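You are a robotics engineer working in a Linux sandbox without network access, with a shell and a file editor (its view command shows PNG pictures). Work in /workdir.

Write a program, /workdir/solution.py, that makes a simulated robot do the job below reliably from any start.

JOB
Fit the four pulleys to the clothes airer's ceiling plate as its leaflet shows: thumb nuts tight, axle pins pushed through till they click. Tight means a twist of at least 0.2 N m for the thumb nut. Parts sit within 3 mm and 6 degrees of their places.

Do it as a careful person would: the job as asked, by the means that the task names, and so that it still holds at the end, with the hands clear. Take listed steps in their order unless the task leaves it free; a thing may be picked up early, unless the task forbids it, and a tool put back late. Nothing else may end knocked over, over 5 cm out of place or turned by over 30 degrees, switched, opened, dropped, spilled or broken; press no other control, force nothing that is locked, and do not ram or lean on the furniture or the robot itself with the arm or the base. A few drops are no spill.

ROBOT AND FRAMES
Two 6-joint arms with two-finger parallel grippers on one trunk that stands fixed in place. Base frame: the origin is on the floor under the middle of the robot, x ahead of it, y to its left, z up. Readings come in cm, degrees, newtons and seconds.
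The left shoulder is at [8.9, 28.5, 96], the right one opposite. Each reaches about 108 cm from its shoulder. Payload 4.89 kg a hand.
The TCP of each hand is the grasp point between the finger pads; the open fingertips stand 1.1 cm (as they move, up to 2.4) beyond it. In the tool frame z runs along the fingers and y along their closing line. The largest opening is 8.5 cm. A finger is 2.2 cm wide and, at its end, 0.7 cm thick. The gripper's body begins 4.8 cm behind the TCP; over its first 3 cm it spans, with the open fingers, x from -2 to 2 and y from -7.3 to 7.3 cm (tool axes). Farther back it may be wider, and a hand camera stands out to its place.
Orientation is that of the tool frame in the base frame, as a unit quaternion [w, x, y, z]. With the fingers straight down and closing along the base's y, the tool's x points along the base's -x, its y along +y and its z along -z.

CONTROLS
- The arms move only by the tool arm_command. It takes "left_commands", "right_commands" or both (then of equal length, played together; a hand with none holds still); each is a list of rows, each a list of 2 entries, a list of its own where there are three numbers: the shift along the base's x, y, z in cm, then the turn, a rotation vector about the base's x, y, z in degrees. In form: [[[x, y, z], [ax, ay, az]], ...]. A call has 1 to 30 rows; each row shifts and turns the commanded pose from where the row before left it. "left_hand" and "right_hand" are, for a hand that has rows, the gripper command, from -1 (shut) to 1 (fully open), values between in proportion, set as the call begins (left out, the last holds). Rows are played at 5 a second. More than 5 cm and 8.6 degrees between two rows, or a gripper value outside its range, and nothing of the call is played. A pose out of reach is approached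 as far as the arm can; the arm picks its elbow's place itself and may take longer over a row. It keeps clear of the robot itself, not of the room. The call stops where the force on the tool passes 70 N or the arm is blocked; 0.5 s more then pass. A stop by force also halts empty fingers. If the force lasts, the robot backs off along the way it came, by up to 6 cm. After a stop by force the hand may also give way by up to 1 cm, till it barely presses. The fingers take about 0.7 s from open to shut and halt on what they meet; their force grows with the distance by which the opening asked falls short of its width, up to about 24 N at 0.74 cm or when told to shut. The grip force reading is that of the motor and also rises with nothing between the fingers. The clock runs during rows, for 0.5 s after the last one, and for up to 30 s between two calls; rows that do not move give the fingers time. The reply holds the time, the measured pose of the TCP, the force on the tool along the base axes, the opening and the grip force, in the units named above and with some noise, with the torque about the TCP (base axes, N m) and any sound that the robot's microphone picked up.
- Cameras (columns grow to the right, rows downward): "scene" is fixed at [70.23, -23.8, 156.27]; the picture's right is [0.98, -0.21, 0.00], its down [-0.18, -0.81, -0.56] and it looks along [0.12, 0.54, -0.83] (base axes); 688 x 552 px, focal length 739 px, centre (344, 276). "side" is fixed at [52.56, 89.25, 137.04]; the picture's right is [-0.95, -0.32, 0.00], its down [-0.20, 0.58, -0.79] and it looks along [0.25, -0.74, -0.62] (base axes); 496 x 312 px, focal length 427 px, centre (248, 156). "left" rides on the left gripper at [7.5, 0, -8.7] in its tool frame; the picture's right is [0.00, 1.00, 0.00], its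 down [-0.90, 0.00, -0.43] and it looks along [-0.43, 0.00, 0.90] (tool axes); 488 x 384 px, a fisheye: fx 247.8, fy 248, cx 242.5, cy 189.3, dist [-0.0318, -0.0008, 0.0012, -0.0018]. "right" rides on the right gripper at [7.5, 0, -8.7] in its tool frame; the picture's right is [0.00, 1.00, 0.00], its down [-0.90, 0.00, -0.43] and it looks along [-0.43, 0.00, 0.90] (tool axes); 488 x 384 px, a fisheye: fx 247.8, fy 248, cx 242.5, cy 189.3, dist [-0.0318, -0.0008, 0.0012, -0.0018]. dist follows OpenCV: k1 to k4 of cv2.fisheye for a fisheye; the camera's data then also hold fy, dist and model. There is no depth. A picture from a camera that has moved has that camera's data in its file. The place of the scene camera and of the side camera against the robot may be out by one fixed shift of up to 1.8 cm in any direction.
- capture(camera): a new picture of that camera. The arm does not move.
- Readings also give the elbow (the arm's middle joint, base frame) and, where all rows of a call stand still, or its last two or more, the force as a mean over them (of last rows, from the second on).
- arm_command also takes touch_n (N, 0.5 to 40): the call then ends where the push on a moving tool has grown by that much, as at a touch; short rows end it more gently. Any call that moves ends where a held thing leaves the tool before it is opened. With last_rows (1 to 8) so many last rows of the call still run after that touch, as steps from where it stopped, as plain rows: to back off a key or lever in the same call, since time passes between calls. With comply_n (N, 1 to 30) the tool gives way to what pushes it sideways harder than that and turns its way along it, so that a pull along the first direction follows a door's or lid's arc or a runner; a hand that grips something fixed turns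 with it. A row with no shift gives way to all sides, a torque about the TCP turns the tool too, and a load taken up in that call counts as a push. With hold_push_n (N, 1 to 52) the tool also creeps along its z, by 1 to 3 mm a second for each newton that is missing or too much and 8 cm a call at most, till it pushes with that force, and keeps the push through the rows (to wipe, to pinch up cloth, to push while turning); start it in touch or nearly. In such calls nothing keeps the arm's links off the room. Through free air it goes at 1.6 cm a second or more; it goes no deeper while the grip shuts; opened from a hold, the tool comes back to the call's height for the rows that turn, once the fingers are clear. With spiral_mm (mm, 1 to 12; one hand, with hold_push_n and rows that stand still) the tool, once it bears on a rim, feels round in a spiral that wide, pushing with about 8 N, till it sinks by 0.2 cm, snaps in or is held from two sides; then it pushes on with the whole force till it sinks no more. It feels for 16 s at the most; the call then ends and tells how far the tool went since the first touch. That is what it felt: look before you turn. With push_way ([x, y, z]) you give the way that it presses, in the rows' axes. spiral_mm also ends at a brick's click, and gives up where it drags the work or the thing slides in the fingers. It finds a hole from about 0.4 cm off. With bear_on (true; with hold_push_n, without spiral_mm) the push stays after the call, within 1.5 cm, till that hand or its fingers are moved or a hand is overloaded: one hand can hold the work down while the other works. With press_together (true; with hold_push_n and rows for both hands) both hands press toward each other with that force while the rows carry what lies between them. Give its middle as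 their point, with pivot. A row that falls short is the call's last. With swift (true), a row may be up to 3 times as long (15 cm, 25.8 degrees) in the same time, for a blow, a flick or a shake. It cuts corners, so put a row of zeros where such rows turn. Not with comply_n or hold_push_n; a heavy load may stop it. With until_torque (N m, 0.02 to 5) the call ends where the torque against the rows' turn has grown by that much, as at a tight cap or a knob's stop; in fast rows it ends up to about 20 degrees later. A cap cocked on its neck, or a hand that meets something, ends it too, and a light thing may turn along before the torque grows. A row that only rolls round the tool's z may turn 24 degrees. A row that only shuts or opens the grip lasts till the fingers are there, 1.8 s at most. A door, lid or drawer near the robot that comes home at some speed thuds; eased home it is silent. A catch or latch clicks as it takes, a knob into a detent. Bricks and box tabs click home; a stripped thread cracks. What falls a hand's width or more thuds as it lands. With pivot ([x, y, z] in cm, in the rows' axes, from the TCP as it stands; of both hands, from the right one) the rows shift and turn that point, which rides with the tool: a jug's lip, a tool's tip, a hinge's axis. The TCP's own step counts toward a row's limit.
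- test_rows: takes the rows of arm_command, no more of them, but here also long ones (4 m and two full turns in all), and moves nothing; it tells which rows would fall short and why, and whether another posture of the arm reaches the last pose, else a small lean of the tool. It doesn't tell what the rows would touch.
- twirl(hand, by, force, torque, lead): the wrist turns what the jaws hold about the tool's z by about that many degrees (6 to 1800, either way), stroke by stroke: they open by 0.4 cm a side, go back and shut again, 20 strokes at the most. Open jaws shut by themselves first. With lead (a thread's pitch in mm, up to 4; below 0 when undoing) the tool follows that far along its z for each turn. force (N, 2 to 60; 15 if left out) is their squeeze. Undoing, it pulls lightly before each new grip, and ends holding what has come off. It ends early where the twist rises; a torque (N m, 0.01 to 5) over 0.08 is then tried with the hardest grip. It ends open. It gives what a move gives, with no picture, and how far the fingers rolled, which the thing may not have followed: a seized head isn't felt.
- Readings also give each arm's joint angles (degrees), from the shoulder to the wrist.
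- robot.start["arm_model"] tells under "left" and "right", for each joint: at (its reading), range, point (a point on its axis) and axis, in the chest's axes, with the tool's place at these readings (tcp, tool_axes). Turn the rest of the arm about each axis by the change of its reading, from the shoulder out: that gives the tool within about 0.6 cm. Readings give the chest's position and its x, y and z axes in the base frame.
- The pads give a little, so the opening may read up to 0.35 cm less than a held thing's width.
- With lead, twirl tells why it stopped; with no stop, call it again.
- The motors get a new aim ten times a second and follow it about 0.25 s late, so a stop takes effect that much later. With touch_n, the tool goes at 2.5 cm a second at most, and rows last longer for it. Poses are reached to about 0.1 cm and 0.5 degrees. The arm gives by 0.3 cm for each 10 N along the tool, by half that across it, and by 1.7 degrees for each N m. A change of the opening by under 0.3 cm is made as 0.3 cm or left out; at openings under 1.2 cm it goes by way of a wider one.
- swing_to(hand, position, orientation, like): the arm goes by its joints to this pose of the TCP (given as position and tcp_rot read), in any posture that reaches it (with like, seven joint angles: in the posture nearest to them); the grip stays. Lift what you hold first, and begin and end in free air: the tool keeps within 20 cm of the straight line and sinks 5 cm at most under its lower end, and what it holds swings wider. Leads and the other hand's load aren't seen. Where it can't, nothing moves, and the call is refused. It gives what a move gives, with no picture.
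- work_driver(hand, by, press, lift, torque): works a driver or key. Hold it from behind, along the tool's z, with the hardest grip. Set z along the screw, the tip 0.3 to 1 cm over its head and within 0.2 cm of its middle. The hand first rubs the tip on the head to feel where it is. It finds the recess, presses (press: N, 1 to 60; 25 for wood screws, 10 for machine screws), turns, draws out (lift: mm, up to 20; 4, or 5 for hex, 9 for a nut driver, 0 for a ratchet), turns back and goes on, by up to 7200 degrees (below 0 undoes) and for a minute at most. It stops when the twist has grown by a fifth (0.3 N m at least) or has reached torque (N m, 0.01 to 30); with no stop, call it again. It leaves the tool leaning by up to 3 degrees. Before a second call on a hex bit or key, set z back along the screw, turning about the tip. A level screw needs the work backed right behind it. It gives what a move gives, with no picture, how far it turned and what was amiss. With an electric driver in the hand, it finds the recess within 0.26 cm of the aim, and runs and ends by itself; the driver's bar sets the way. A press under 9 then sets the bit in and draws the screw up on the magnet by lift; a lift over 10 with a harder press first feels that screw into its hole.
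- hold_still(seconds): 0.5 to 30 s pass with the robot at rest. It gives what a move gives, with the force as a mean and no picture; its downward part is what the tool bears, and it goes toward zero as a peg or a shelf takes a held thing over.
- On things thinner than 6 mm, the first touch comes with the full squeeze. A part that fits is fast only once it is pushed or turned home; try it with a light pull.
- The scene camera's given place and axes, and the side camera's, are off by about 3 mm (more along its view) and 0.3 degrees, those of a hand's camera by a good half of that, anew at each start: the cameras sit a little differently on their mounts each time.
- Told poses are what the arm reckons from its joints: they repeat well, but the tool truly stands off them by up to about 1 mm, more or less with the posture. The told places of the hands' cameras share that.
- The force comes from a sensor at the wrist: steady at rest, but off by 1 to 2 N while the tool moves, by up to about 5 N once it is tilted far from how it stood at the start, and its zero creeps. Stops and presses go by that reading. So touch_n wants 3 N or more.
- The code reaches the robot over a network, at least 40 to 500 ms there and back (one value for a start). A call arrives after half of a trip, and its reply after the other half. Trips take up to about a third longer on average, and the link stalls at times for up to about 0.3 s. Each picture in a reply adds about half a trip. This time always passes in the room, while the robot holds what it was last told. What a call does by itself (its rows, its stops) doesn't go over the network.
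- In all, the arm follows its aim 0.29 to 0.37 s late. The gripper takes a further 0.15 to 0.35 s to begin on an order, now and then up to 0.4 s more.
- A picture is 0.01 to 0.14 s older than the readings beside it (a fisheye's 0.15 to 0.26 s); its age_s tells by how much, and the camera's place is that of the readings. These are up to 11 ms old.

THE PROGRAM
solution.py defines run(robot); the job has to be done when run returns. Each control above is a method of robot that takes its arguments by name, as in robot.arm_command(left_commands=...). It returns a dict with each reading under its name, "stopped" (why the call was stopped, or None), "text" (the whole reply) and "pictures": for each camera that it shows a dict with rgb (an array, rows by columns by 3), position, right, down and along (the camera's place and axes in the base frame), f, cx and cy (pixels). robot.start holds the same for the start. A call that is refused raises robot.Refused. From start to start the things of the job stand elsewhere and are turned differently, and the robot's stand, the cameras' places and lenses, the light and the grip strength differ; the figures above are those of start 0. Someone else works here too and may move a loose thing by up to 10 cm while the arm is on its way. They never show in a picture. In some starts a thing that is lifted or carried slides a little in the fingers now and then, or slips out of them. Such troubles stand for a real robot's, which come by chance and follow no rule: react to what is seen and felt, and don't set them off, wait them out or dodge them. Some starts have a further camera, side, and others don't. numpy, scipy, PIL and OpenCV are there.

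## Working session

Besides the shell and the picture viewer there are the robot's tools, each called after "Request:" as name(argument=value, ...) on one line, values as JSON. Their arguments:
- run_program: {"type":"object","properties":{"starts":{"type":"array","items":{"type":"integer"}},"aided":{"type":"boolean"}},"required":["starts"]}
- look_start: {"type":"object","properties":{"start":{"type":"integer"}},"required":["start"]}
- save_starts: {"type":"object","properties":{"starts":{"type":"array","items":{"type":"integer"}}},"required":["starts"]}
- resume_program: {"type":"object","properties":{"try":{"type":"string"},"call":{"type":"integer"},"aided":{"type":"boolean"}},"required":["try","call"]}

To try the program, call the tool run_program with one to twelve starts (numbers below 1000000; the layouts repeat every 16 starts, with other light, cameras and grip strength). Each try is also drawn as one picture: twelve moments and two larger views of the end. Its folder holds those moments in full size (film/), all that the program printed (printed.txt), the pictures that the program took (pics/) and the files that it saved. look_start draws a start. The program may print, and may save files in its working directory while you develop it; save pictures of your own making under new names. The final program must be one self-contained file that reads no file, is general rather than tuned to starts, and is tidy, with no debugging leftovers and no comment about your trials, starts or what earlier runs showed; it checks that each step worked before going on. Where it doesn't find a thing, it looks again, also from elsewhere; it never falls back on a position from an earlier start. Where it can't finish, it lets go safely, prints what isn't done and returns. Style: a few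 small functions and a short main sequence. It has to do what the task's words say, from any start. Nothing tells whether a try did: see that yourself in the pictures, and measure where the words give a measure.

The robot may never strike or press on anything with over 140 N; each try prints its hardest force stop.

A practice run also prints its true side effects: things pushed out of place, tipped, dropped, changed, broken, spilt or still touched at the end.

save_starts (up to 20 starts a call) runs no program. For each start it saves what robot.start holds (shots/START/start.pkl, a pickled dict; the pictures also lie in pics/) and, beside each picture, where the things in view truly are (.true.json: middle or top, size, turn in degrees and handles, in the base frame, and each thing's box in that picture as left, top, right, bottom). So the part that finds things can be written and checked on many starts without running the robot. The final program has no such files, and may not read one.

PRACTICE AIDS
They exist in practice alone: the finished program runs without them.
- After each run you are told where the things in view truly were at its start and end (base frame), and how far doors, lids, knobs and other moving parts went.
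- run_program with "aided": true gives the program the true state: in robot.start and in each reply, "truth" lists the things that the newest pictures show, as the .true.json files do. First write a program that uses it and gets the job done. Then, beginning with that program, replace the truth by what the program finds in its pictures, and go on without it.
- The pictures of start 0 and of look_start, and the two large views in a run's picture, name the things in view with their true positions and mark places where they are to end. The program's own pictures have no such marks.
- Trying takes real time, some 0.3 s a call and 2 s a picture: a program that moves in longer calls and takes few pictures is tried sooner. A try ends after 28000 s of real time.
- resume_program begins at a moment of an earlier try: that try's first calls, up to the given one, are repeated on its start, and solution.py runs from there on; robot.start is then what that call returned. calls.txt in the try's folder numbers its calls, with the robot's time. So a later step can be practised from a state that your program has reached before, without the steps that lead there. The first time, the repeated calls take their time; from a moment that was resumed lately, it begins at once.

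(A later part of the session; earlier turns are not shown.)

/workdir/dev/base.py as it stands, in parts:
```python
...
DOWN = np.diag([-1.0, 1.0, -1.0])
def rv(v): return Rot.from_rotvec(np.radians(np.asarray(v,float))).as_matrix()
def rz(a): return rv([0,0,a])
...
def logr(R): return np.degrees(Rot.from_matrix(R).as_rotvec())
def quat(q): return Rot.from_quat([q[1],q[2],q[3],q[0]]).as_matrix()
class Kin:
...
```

View /workdir/v/a.png

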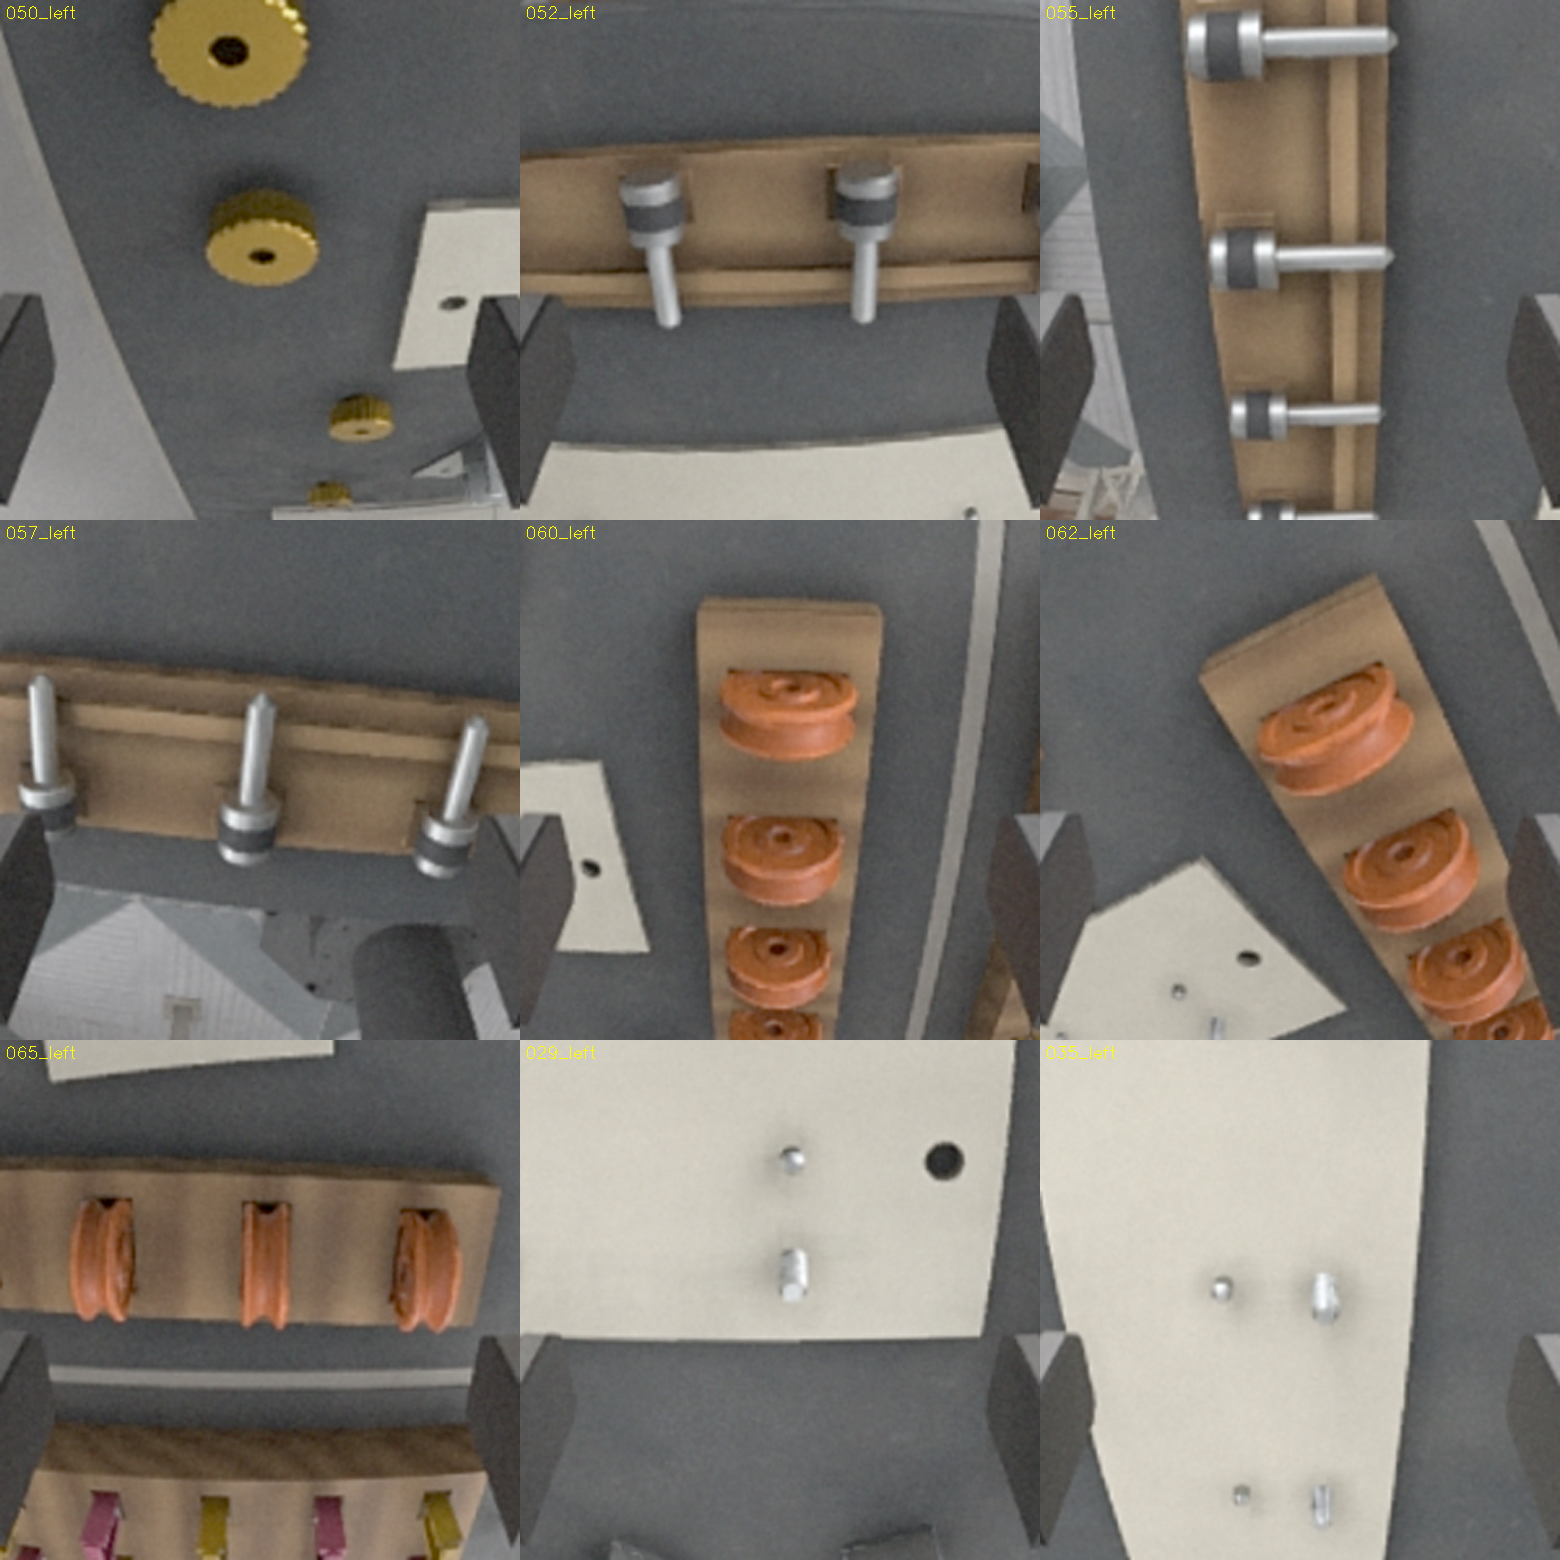

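View /workdir/v/b.png

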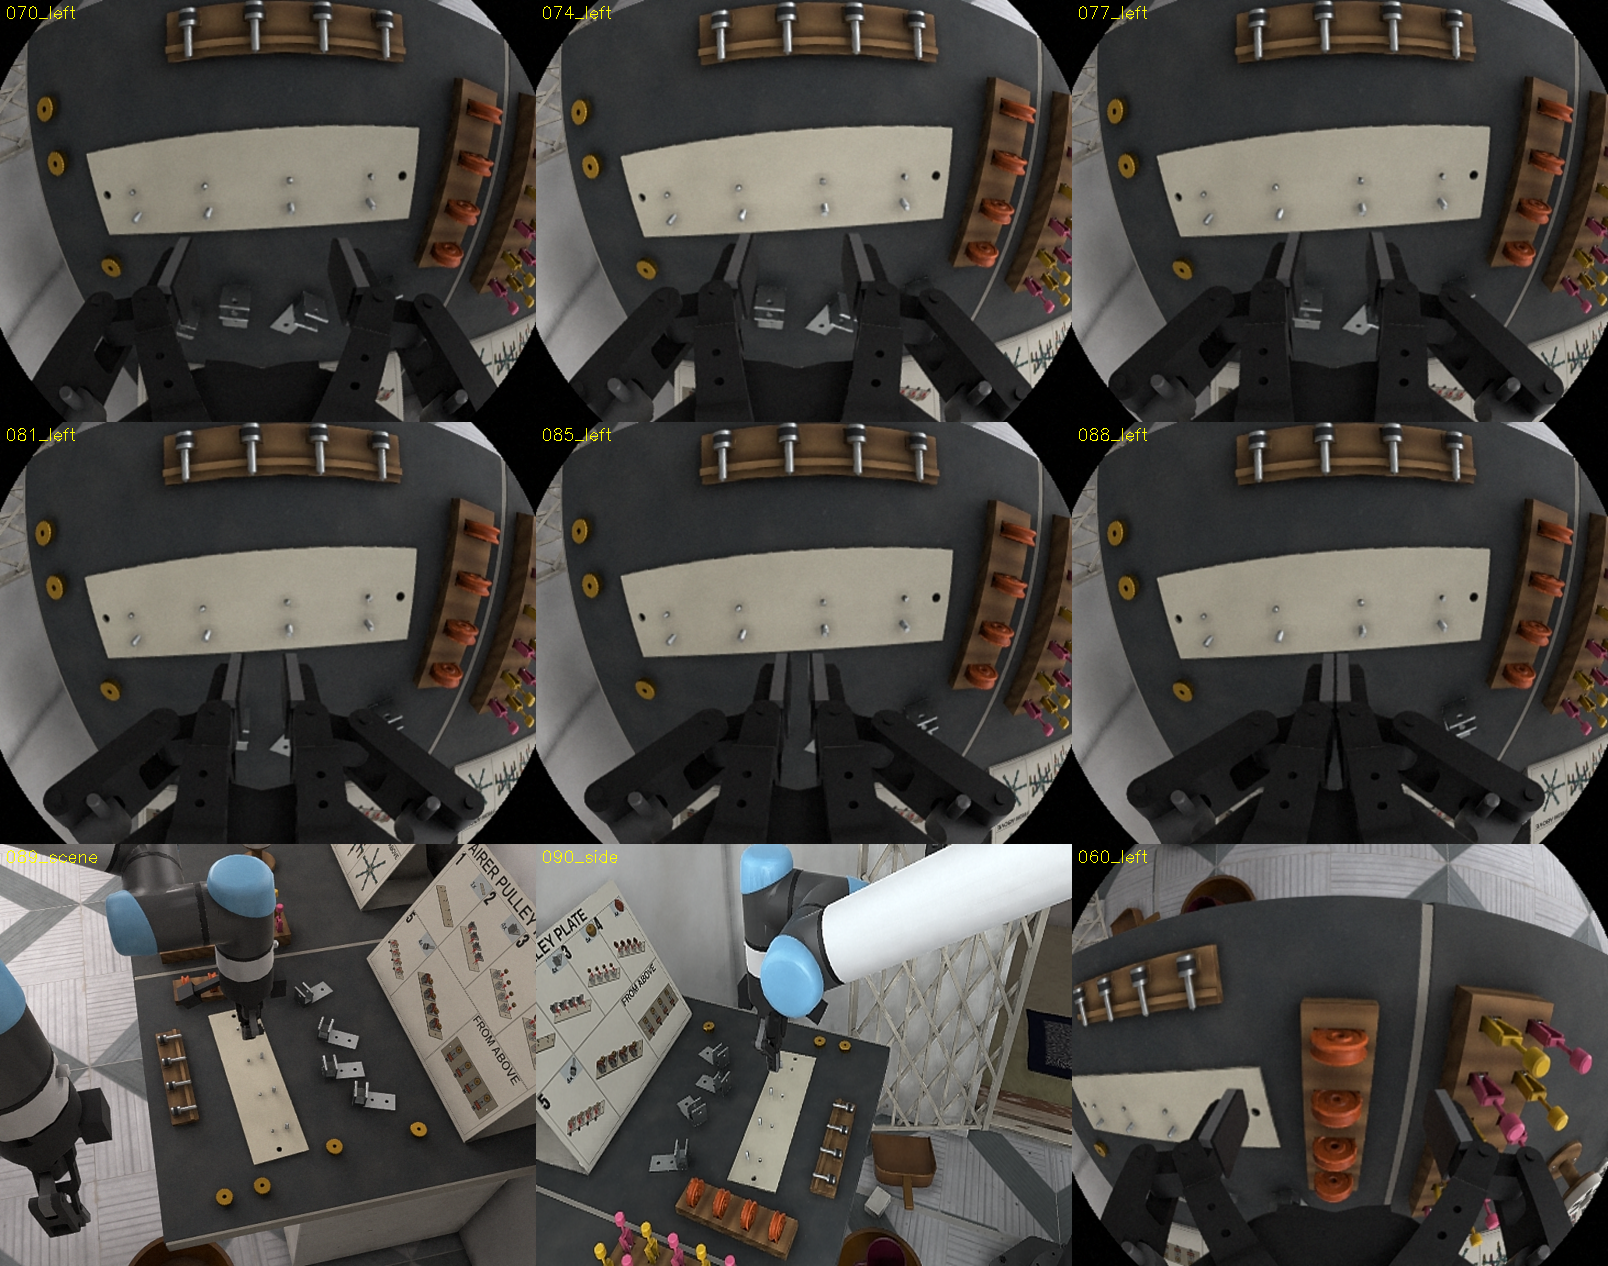

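```bash
cd /workdir; cat > dev/cam.py <<'E'
import numpy as np, cv2, json, glob, pickle
from scipy.ndimage import map_coordinates
from scipy.optimize import least_squares
from base import *
def loadpic(f):
    d=json.load(open(f[:-4]+'.json')); d['rgb']=cv2.imread(f)[:,:,::-1].copy(); d['name']=f; return d
class Cam:
    def __init__(s,pic,fix=np.zeros(6)):
        s.pic=pic; A=np.array([pic['right'],pic['down'],pic['along']]).T
        u,_,v=np.linalg.svd(A); A=u@v
        s.c=np.array(pic['position'])+A@fix[:3]; s.A=A@rv(fix[3:6])
        s.f=np.array([pic['f'],pic.get('fy',pic['f'])]); s.o=np.array([pic['cx'],pic['cy']],float); s.k=pic.get('dist')
        if len(fix)>6: s.f=s.f*(1+fix[6]); 
        if len(fix)>7: s.o=s.o+fix[7:9]
    def px(s,P):
        q=(np.asarray(P)-s.c)@s.A
        if s.k is None: return q[...,:2]/q[...,2:]*s.f+s.o
        r=np.hypot(q[...,0],q[...,1])+1e-9; t=np.arctan2(r,q[...,2]); k=s.k; t2=t*t
        td=t*(1+t2*(k[0]+t2*(k[1]+t2*(k[2]+t2*k[3]))))
        return q[...,:2]*(td/r)[...,None]*s.f+s.o
    def ray(s,uv):
        m=(np.asarray(uv,float)-s.o)/s.f
        if s.k is None: d=np.concatenate([m,np.ones(m.shape[:-1]+(1,))],-1)
        else:
            td=np.linalg.norm(m,axis=-1)+1e-9; t=td.copy(); k=s.k
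            for _ in range(8): t2=t*t; t=td/(1+t2*(k[0]+t2*(k[1]+t2*(k[2]+t2*k[3]))))
            d=np.concatenate([m*(np.sin(t)/td)[...,None],np.cos(t)[...,None]],-1)
        d=d@s.A.T; return d/np.linalg.norm(d,axis=-1,keepdims=True)
    def on(s,uv,z):
        d=s.ray(uv); return s.c+d*((z-s.c[2])/d[...,2])[...,None]
def seg(a,b,n,inward):
    t=(np.arange(n)+.5)[:,None]/n; a=np.array(a,float);b=np.array(b,float)
    return np.hstack([a+(b-a)*t,np.tile((b-a)/np.linalg.norm(b-a),(n,1)),np.tile(inward,(n,1))])
def rect(x0,x1,y0,y1,z,nx,ny):
    return np.vstack([seg([x0,y0,z],[x1,y0,z],nx,[0,1,0]),seg([x0,y1,z],[x1,y1,z],nx,[0,-1,0]),seg([x0,y0,z],[x0,y1,z],ny,[1,0,0]),seg([x1,y0,z],[x1,y1,z],ny,[-1,0,0])])
def circ(x,y,z,r,n,sg=1):
    a=np.arange(n)*2*np.pi/n; u=np.c_[np.cos(a),np.sin(a),0*a]
    return np.hstack([[x,y,z]+r*u,np.c_[-u[:,1],u[:,0],0*a],sg*u])
def place(E,p,R): return np.hstack([E[:,:3]@R.T+p,E[:,3:6]@R.T,E[:,6:9]@R.T])
def search(cam,g,E,w,thr=4):
    u=cam.px(E[:,:3]); t=cam.px(E[:,:3]+.01*E[:,3:6])-u; i=cam.px(E[:,:3]+.01*E[:,6:9])-u
    n=np.c_[-t[:,1],t[:,0]]; n/=np.linalg.norm(n,axis=1)[:,None]; n*=np.sign((n*i).sum(1))[:,None]
    s=np.arange(-w-1,w+1.01,.25); Q=u[:,None]+s[None,:,None]*n[:,None]
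    v=map_coordinates(g,[Q[...,1],Q[...,0]],order=3,prefilter=True,mode='nearest'); d=v[:,4:]-v[:,:-4]; s=s[2:-2]
    k=d[:,1:-1].argmax(1)+1; r=np.arange(len(u)); a,b,c=d[r,k-1],d[r,k],d[r,k+1]
    off=s[k]+.25*np.clip(.5*(a-c)/np.minimum(a-2*b+c,-1e-6),-.5,.5)
    ok=(b>thr)&(np.abs(off)<w)&(np.linalg.norm(u-cam.o,axis=1)<235)&(u[:,1]>4)&(u[:,1]<g.shape[0]-4)
    return u+off[:,None]*n,n,ok,b
def gray(pic): return pic['rgb'].astype(float).mean(2)
def show(cam,E,box=None,k=4,gam=.6):
    im=cam.pic['rgb'][:,:,::-1]; u=cam.px(E[:,:3])
    if box is None: c=u.mean(0).astype(int); box=(max(c[0]-65,0),max(c[1]-65,0),max(c[0]-65,0)+130,max(c[1]-65,0)+130)
    o=np.zeros((box[3]-box[1],box[2]-box[0],3),np.uint8); cr=im[box[1]:box[3],box[0]:box[2]]; o[:cr.shape[0],:cr.shape[1]]=(255*(cr/255.)**gam)
    o=cv2.resize(o,None,fx=k,fy=k,interpolation=cv2.INTER_CUBIC)
    for p in (u-box[:2]+.5)*k-.5: cv2.circle(o,(int(p[0]*16),int(p[1]*16)),14,(0,0,255),-1,cv2.LINE_AA,4)
    return o
def grid(ims,c):
    ims=list(ims)
    while len(ims)%c: ims.append(0*ims[0])
    return np.vstack([np.hstack(ims[i:i+c]) for i in range(0,len(ims),c)])
E
cat > dev/cal1.py <<'E'
from cam import *
P='../runs/002_start0/pics/'
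pics=[loadpic(P+f'{i:03d}_left.png') for i in (2,10,27,29,32,35,37,40,42,45,47,52,60,65,70)]
G=[gray(p) for p in pics]
def model(x):
    W,L,hy,hr,hx=x[10:15]
    E=np.vstack([rect(-W/2,W/2,-L/2,L/2,0,18,50),circ(hx,hy,0,hr,12),circ(hx,-hy,0,hr,12)])
    return place(E,x[6:9],rz(x[9]))
x=np.r_[np.zeros(6),78.5,26.3,72.3,4,9,31,13.8,.4,0]
for w in (7,4,2,1.5,1.5):
    obs=[]
    for p,g in zip(pics,G):
        c=Cam(p,x[:6]); E=model(x); u,n,ok,b=search(c,g,E,w,15); ok&=(u[:,1]<218)|(np.abs(u[:,0]-242)<70)&(u[:,1]<320); obs.append((u,n,ok))
    def res(x):
        E=model(x); return [((Cam(p,x[:6]).px(E[:,:3])-u)*n).sum(1)[ok] for p,(u,n,ok) in zip(pics,obs)]
    r=least_squares(lambda x:np.concatenate(res(x)),x,loss='soft_l1',f_scale=.3); x=r.x
    print(x.round(3),np.median(np.abs(r.fun)))
for p,r in zip(pics,res(x)): print(p['name'][-12:],len(r),r.mean().round(2),r.std().round(2))
np.save('cal1.npy',x)
# per-view plate pose
for p,g in zip(pics,G):
    c=Cam(p,x[:6]); y=x.copy()
    u,n,ok,b=search(c,g,model(x),2,15); ok&=(u[:,1]<218)|(np.abs(u[:,0]-242)<70)&(u[:,1]<320)
    def f(d):
        y[6:10]=x[6:10]+d; return ((c.px(model(y)[:,:3])-u)*n).sum(1)[ok]
    r=least_squares(f,np.zeros(4),loss='soft_l1',f_scale=.3); print(p['name'][-12:],r.x.round(3),r.fun.std().round(2))
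E
cd dev; python3 cal1.py
```

```text
[ 1.1800e-01  1.6000e-02 -1.2500e-01 -1.6500e-01  9.8000e-02 -2.0700e-01
  7.8553e+01  2.6328e+01  7.2341e+01  4.4070e+00  9.0110e+00  3.1022e+01
  1.4114e+01  4.0100e-01  5.0000e-03] 0.22114195079275473
[ 1.1700e-01  6.8000e-02 -2.3300e-01 -1.6600e-01  1.0400e-01 -2.1000e-01
  7.8554e+01  2.6331e+01  7.2463e+01  4.4130e+00  9.0100e+00  3.1020e+01
  1.4108e+01  4.3600e-01  7.0000e-03] 0.2086251539059008
[ 1.1700e-01  6.5000e-02 -2.2800e-01 -1.6700e-01  1.0300e-01 -2.0900e-01
  7.8553e+01  2.6331e+01  7.2457e+01  4.4120e+00  9.0100e+00  3.1020e+01
  1.4107e+01  4.3600e-01  8.0000e-03] 0.20987299424879452
[ 1.1700e-01  8.0000e-02 -2.6200e-01 -1.6800e-01  1.0200e-01 -2.0900e-01
  7.8553e+01  2.6330e+01  7.2494e+01  4.4110e+00  9.0100e+00  3.1020e+01
  1.4108e+01  4.3600e-01  8.0000e-03] 0.20800602504464066
[ 1.1700e-01  8.2000e-02 -2.6600e-01 -1.6900e-01  1.0200e-01 -2.0800e-01
  7.8552e+01  2.6330e+01  7.2499e+01  4.4100e+00  9.0100e+00  3.1020e+01
  1.4108e+01  4.3600e-01  8.0000e-03] 0.20749513200117442
002_left.png 160 0.08 0.28
010_left.png 60 0.21 0.2
027_left.png 142 0.07 0.33
029_left.png 89 -0.17 0.22
032_left.png 118 -0.1 0.22
035_left.png 88 -0.2 0.27
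037_left.png 86 -0.06 0.33
040_left.png 119 0.19 0.34
042_left.png 80 -0.06 0.3
045_left.png 160 0.18 0.27
047_left.png 49 -0.17 0.23
052_left.png 19 -0.05 0.22
060_left.png 63 0.01 0.43
065_left.png 62 0.0 0.26
070_left.png 160 0.11 0.23
002_left.png [ 0.003 -0.041 -0.003  0.012] 0.26
010_left.png [0.034 0.006 0.023 0.028] 0.13
027_left.png [-0.033  0.011  0.009 -0.017] 0.17
029_left.png [ 0.018 -0.002 -0.03   0.056] 0.2
032_left.png [ 0.009  0.018 -0.     0.03 ] 0.19
035_left.png [ 0.002 -0.017 -0.044 -0.014] 0.2
037_left.png [ 0.006 -0.013 -0.005  0.043] 0.45
040_left.png [-0.021  0.018  0.041  0.053] 0.3
042_left.png [-0.002  0.026  0.014 -0.039] 0.31
045_left.png [-0.021 -0.021  0.029  0.024] 0.27
047_left.png [ 0.019  0.019 -0.013  0.007] 0.22
052_left.png [-5.174 -3.653  5.372  1.824] 0.21
060_left.png [ 0.004 -0.052 -0.037 -0.121] 0.38
065_left.png [ 0.014  0.022 -0.045 -0.024] 0.16
070_left.png [-0.015 -0.002  0.036  0.02 ] 0.22
```

```bash
cd /workdir; cat > dev/cal2.py <<'E'
from cam import *
P='../runs/002_start0/pics/'
fix=np.r_[.117,0.0,-0.09,-.169,.102,-.208]
fix=np.load('cal1.npy')[:6]; z0=np.load('cal1.npy')[8]
pics=[loadpic(P+f'{i:03d}_left.png') for i in (10,12,15,17,20,22,25)]
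G=[gray(p) for p in pics]; C=[Cam(p,fix) for p in pics]
def model(x):
    a0,a1,b0,b1,W,H,T,h1,r1,h2,r2=x[3:14]
    E=np.vstack([rect(a0,a1,-W/2,W/2,H,1,10),rect(b0,b1,-W/2,W/2,H,1,10),rect(b1,3.5,-W/2,W/2,T,14,10)[np.r_[0:28,38:48]],circ(h1,0,T,r1,12),circ(h2,0,T,r2,12)])
    return place(E,[x[0],x[1],z0-.3],rz(x[2]))
def vis(c,x,E):
    o=rz(x[2]).T@(c.c-[x[0],x[1],z0-.3]); q=(E[:,:3]-[x[0],x[1],z0-.3])@rz(x[2])
    ok=np.ones(len(E),bool)
    for t in np.linspace(0.005,.5,100):
        m=q+(o-q)*t; ok&=~((m[:,0]>x[3]-.1)&(m[:,0]<x[6]+.1)&(abs(m[:,1])<1.6)&(m[:,2]<x[8]+.1))
    return ok|(q[:,2]>2)
x=np.r_[93.15,42.52,23,-3.5,-3.2,-1.7,-1.4,3,3.4,.2,-.3,.25,2.1,.3]
for w in (4,3,2,1.5,1.5):
    obs=[]
    for c,g in zip(C,G):
        E=model(x); u,n,ok,b=search(c,g,E,w,12); obs.append((u,n,ok&vis(c,x,E)))
    def res(x):
        E=model(x); return [((c.px(E[:,:3])-u)*n).sum(1)[ok] for c,(u,n,ok) in zip(C,obs)]
    r=least_squares(lambda x:np.concatenate(res(x)),x,loss='soft_l1',f_scale=.3); x=r.x
    print(np.round(x,3).tolist(),np.median(np.abs(r.fun)))
cv2.imwrite('../v/a.png',grid([show(c,model(x)[o[2]],k=3) for c,o in zip(C,obs)],4))
# rectified crops on the plate
X=np.load('cal1.npy')
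ims=[]
for i in (29,32,35,37,40,42):
    c=Cam(loadpic(P+f'{i:03d}_left.png'),fix)
    pts=[]
    for sy in (-10.5,-3.5,3.5,10.5):
        pts+= [circ(0,sy,0,.2,8),circ(2.6,sy,0,.3,8),circ(2.6,sy,1.6,.25,8)]
    E=place(np.vstack(pts),X[6:9],rz(X[9]))
    k=np.argmin([np.linalg.norm(c.px(E[j*24:j*24+24,:3]).mean(0)-[242,200]) for j in range(4)]); E=E[k*24:k*24+24]
    u=c.px(E[:,:3]).mean(0).astype(int)
    ims.append(show(c,E,(u[0]-40,u[1]-40,u[0]+40,u[1]+40),6,1.3))
cv2.imwrite('../v/b.png',grid(ims,3))
E
cd dev; python3 cal2.py
```

```text
[93.25, 42.505, 23.273, -3.574, -3.268, -1.771, -1.47, 3.025, 3.291, 0.206, -0.332, 0.266, 2.083, 0.31] 0.1674300030374839
[93.25, 42.506, 23.272, -3.574, -3.268, -1.771, -1.469, 3.027, 3.291, 0.206, -0.333, 0.271, 2.083, 0.316] 0.1622644897442322
[93.25, 42.506, 23.271, -3.574, -3.268, -1.771, -1.469, 3.027, 3.291, 0.206, -0.333, 0.271, 2.083, 0.316] 0.16315573931484223
[93.25, 42.506, 23.272, -3.574, -3.268, -1.771, -1.469, 3.027, 3.291, 0.206, -0.333, 0.271, 2.083, 0.316] 0.16313390284158683
[93.25, 42.506, 23.272, -3.574, -3.268, -1.771, -1.469, 3.027, 3.291, 0.206, -0.333, 0.271, 2.083, 0.316] 0.16317352758356554
```

View /workdir/v/a.png

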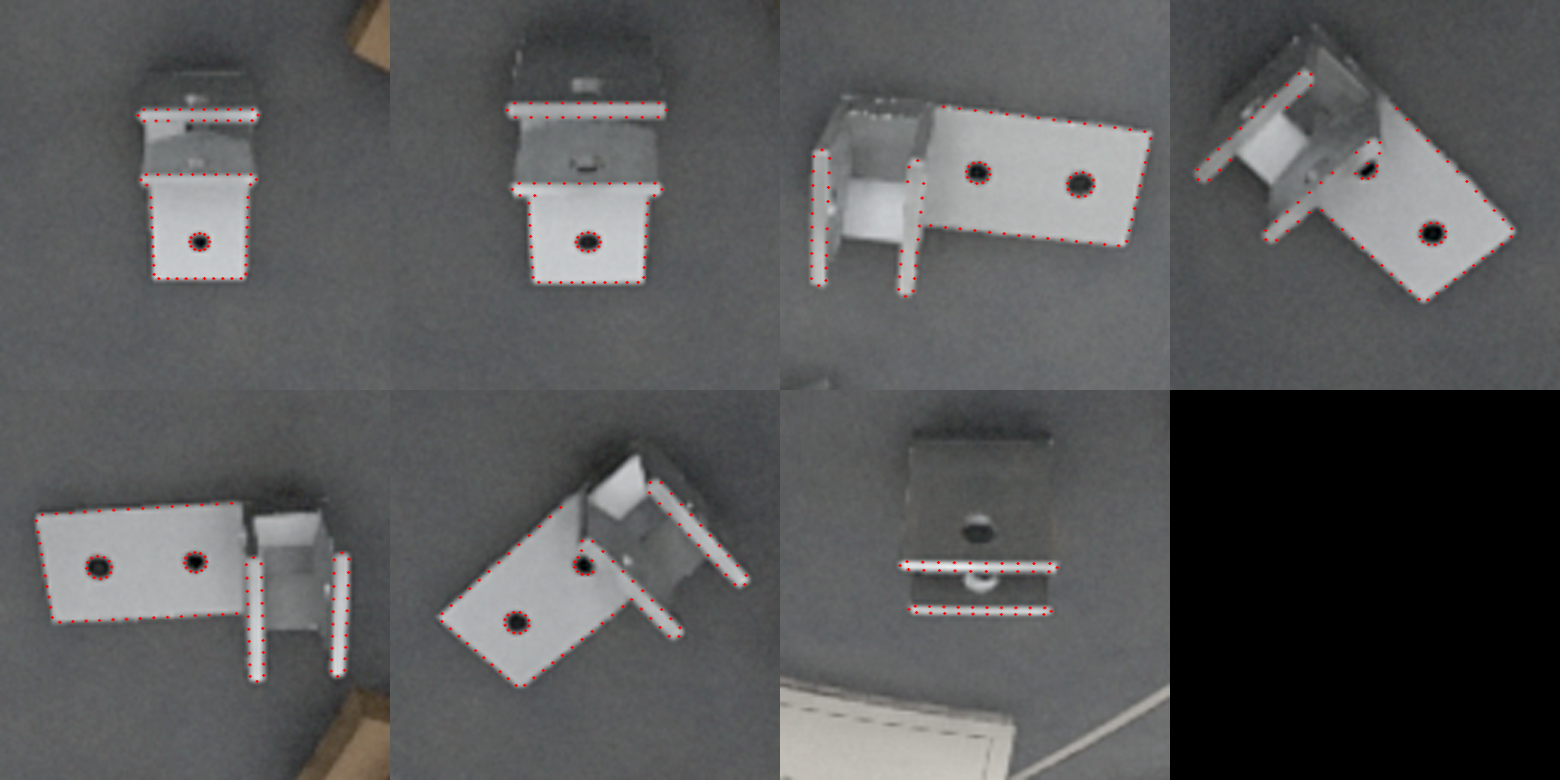

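View /workdir/v/b.png

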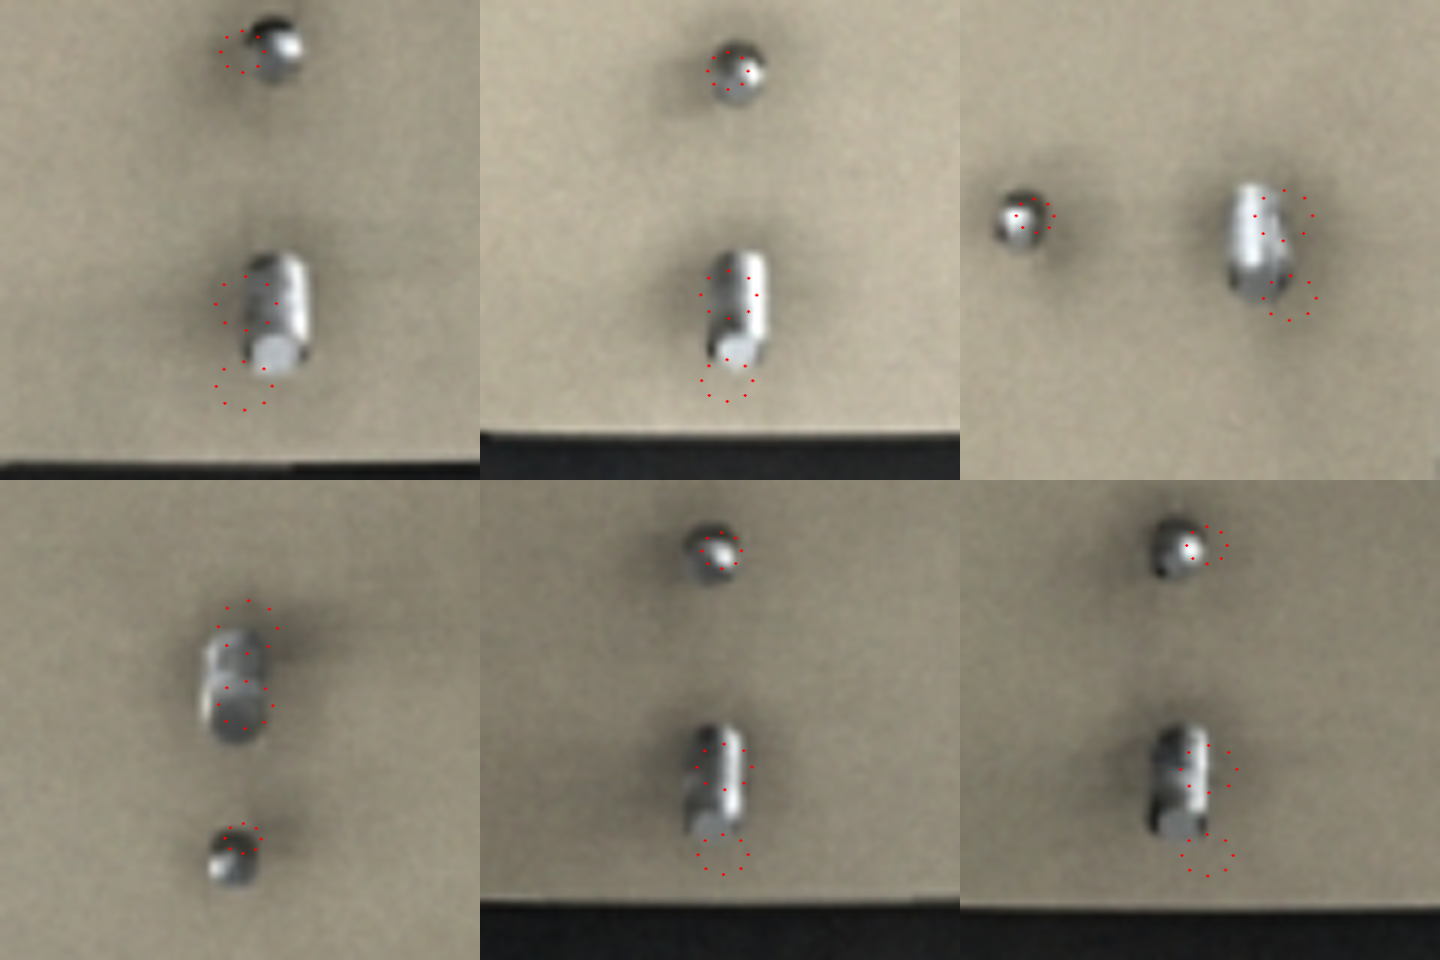

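```bash
cd /workdir; cat > dev/arm0.py <<'E'
np.set_printoptions(suppress=True,linewidth=200)
class Arm:
    def __init__(s,robot,hand):
        s.r=robot;s.h=hand;s.last=robot.start;s.k=Kin(robot.start,hand);s.p,s.R=s.pose()
    def pose(s): return np.array(s.last[s.h+'_position']),quat(s.last[s.h+'_tcp_rot'])
    def rep(s,tag):
        p1,R1=s.pose();l=s.last;h=s.h
        print(tag,l['time'],h[0],p1,'err',(p1-s.p).round(2),logr(R1@s.R.T).round(2),'F',l[h+'_ft_force'],l[h+'_ft_torque'],'w',l[h+'_width'],l[h+'_grasp_force'],l['stopped'] or '')
        for t in l['text'].split('\n'):
            if not t.startswith(('left','right','time','chest')): print('    >>',t)
    def go(s,p,R=None,grip=None,step=3.5,still=0,**kw):
        R=s.R if R is None else R
        d=np.array(p,float)-s.p; w=logr(R@s.R.T)
        n=int(max(1,np.ceil(np.linalg.norm(d)/step),np.ceil(np.linalg.norm(w)/8)))
        a={s.h+'_commands':[[list(d/n),list(w/n)]]*n+[[[0,0,0],[0,0,0]]]*still}
        if grip is not None:a[s.h+'_hand']=grip/4.25-1
        s.last=s.r.arm_command(**a,**kw); s.p=np.array(p,float); s.R=R
        s.rep('go')
        if s.last['stopped'] or 'hold_push_n' in kw: s.p,s.R=s.pose()
        return s.last
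    def by(s,d,**kw): return s.go(s.p+d,**kw)
    def hold(s,t=.5): s.last=s.r.hold_still(seconds=t); s.rep('hold')
    def shot(s,c=None): print('shot');return s.r.capture(camera=c or s.h)['pictures'][c or s.h]
E
cat > dev/e2.py <<'E'
def run(robot):
    L=Arm(robot,'left')
    PR=rz(4.41);PP=np.array([78.552,26.33,72.4])
    L.go([76,26,80],PR@DOWN,grip=0)
    for i in range(3):L.hold()
    for i in range(6):L.by([.03,0,0])
    for i in range(6):L.by([-.03,0,0])
    for i in range(6):L.by([0,.03,0])
    for i in range(5):L.go(L.p,rz(.15)@L.R)
    L.go([76,26,75.6],PR@DOWN); L.by([0,0,-1.5],step=.1,touch_n=3); L.hold();L.by([0,0,0]);L.by([0,0,-.2],step=.1,still=3);L.by([0,0,-.2],step=.1,still=3);L.shot()
    L.by([0,0,3]);L.hold()
    YR=rz(23.27);YP=np.array([93.25,42.506,72])+YR@[-2.52,0,0]
    L.by([0,0,3]);L.go(YP+[0,0,8],YR@DOWN,grip=4.4);L.shot()
    L.go(YP+[0,0,3.6],step=1.5,still=2);L.shot();L.by([0,0,0],grip=0,still=5);L.shot()
    L.by([0,0,4]);L.shot()
    S=PP+PR@[-2.2,10.8,0]
    L.go(S+[0,0,7.6],PR@DOWN);L.go(S+[0,0,5.5],still=2);L.shot()
    L.go(S+[0,0,3.4],step=.15,touch_n=5);L.hold();L.shot();L.shot('scene')
    L.by([0,0,0],grip=4.4,still=4);L.by([0,0,4]);L.shot()
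    N=np.array([75.6,6.5,72])
    L.go(N+[0,0,8],DOWN);L.shot();L.go(N+[0,0,2.6],step=1.5,still=2);L.shot();L.by([0,0,0],grip=0,still=5);L.shot()
    L.by([0,0,6]);L.shot()
    S=PP+PR@[2.4,10.8,0]
    L.go(S+[0,0,8],PR@DOWN);L.shot();L.go(S+[0,0,4.6],still=2);L.shot()
E
cat dev/base.py dev/arm0.py dev/e2.py > solution.py
```

```text
(no output)
```

Request:
run_program(starts=[0], aided=true)

```text
start 0: the program ran to its end; ended at 100 s after 67 calls; force stops 0; side effects: ap nut3 is still touched; picture: runs/003_start0/film.png
truly, at the start (base frame, cm): ceiling plate middle [78.5, 26.3, 72.9], turned -86.0 degrees; pulley yoke middle [93.1, 42.5, 73.7], turned -67.0 degrees; pulley wheel middle [69.9, 47.8, 74.4], turned -92.0 degrees; pulley yoke middle [94.8, 31.6, 73.7], turned -120.0 degrees; pulley wheel middle [74.9, 47.6, 74.4], turned -92.0 degrees; pulley yoke middle [93.7, 24.6, 73.7], turned -96.0 degrees; pulley wheel middle [79.9, 47.4, 74.4], turned -92.0 degrees; pulley yoke middle [97.0, 17.8, 73.7], turned -110.0 degrees; pulley wheel middle [84.9, 47.3, 74.4], turned -92.0 degrees; thumb nut middle [88.0, 10.5, 72.7], turned 164.0 degrees; axle pin middle [65.4, 37.0, 73.5], turned -88.0 degrees; thumb nut middle [102.0, 10.6, 72.7], turned -117.0 degrees; axle pin middle [65.5, 32.0, 73.5], turned -88.0 degrees; thumb nut middle [69.7, 6.0, 72.7], turned -36.0 degrees; axle pin middle [65.7, 27.0, 73.5], turned -88.0 degrees; thumb nut middle [75.6, 6.5, 72.7], turned 133.0 degrees
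truly, at the end (base frame, cm): ceiling plate middle [78.5, 26.3, 72.9], turned -86.0 degrees; pulley yoke middle [77.8, 37.1, 74.1], turned -86.0 degrees; pulley wheel middle [69.9, 47.8, 74.4], turned -92.0 degrees; pulley yoke middle [94.8, 31.6, 73.7], turned -120.0 degrees; pulley wheel middle [74.9, 47.6, 74.4], turned -92.0 degrees; pulley yoke middle [93.7, 24.6, 73.7], turned -96.0 degrees; pulley wheel middle [79.9, 47.4, 74.4], turned -92.0 degrees; pulley yoke middle [97.0, 17.8, 73.7], turned -110.0 degrees; pulley wheel middle [84.9, 47.3, 74.4], turned -92.0 degrees; thumb nut middle [88.0, 10.5, 72.7], turned 164.0 degrees; axle pin middle [65.4, 37.0, 73.5], turned -88.0 degrees; thumb nut middle [102.0, 10.6, 72.7], turned -117.0 degrees; axle pin middle [65.5, 32.0, 73.5], turned -88.0 degrees; thumb nut middle [69.7, 6.0, 72.7], turned -36.0 degrees; axle pin middle [65.7, 27.0, 73.5], turned -88.0 degrees; thumb nut middle [80.1, 37.3, 75.1], turned 139.0 degrees
.1 
go 54.9 l [76.06 26.   80.36] err [ 0.06  0.01 -0.01] [ 0.12 -0.11 -0.  ] F [0.0, 0.2, -0.5] [-0.02, -0.01, 0.0] w 0.0 19.1 
go 57.5 l [90.93 41.58 80.02] err [-0.    0.07  0.02] [-0.31 -0.18  0.05] F [-0.5, 0.3, -0.3] [-0.04, -0.09, 0.0] w 4.44 0.0 
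shot
go 60.3 l [90.97 41.55 75.59] err [ 0.04  0.04 -0.01] [-0.2  -0.16 -0.09] F [-0.1, -0.5, 0.0] [0.08, -0.03, 0.0] w 4.44 0.2 
shot
go 63.7 l [90.97 41.55 75.61] err [0.04 0.04 0.01] [-0.2  -0.16 -0.09] F [0.2, -0.5, 0.1] [0.07, -0.01, 0.0] w 3.0 23.8 
shot
go 65.9 l [90.94 41.56 79.57] err [ 0.01  0.05 -0.03] [-0.2  -0.16 -0.09] F [-0.4, 0.1, -1.4] [-0.02, -0.04, -0.01] w 3.0 23.9 
shot
go 68.7 l [75.5  36.92 79.99] err [-0.03 -0.01 -0.01] [-0.12  0.11  0.06] F [0.6, 0.1, -1.1] [-0.01, 0.1, 0.0] w 3.0 24.1 
go 70.3 l [75.54 36.92 77.9 ] err [ 0.01 -0.01  0.  ] [-0.12  0.11  0.06] F [0.0, 0.0, -0.8] [0.0, -0.01, 0.0] w 3.0 23.6 
shot
go 73.2 l [75.56 36.9  77.38] err [ 0.03 -0.03  1.58] [-0.12  0.11  0.06] F [-0.3, 0.2, -1.2] [-0.04, 0.0, -0.01] w 3.0 23.6 stopped in row 5 (left hand): the force on the tool changed by as much as was asked; the commanded pose now lies on the row's line, as far along as the tool got
    >> stopped in row 5 (left hand): the force on the tool changed by as much as was asked; the commanded pose now lies on the row's line, as far along as the tool got
hold 74.6 l [75.56 36.9  77.39] err [0.   0.   0.01] [0. 0. 0.] F [0.1, 0.0, -1.1] [0.0, 0.02, 0.01] w 3.0 24.3 
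shot
shot
go 78.5 l [75.56 36.9  77.39] err [0.   0.   0.01] [0. 0. 0.] F [0.0, 0.2, 0.0] [-0.04, -0.01, 0.01] w 4.44 0.0 
go 80.0 l [75.58 36.99 81.43] err [0.02 0.09 0.05] [0.   0.   0.11] F [-0.1, 0.1, -0.5] [-0.02, -0.03, 0.0] w 4.44 0.2 
shot
go 83.5 l [75.52  6.55 80.06] err [-0.08  0.05  0.06] [0.11 0.   0.  ] F [-0.4, -0.1, -0.5] [0.0, -0.06, 0.01] w 4.44 0.0 
shot
go 86.5 l [75.53  6.56 74.69] err [-0.07  0.06  0.09] [ 0.   -0.11  0.  ] F [-0.2, -0.1, 0.1] [0.01, -0.04, 0.01] w 4.44 0.1 
shot
go 90.1 l [75.53  6.56 74.69] err [-0.07  0.06  0.09] [ 0.   -0.11  0.  ] F [-0.4, -0.3, 0.3] [0.01, -0.08, 0.01] w 2.52 23.4 
shot
go 92.3 l [75.54  6.56 80.7 ] err [-0.06  0.06  0.1 ] [ 0.   -0.11  0.  ] F [0.1, 0.1, -1.0] [-0.02, 0.02, 0.0] w 2.52 23.6 
shot
go 96.2 l [80.04 37.35 80.49] err [-0.07  0.07  0.09] [-0.22 -0.24  0.29] F [-0.1, -0.4, -0.6] [0.05, -0.04, 0.0] w 2.52 24.2 
shot
go 98.6 l [79.98 37.34 77.09] err [-0.13  0.06  0.09] [-0.22 -0.24  0.29] F [0.0, 0.1, -0.7] [-0.01, -0.02, 0.01] w 2.52 23.4 
shot
```

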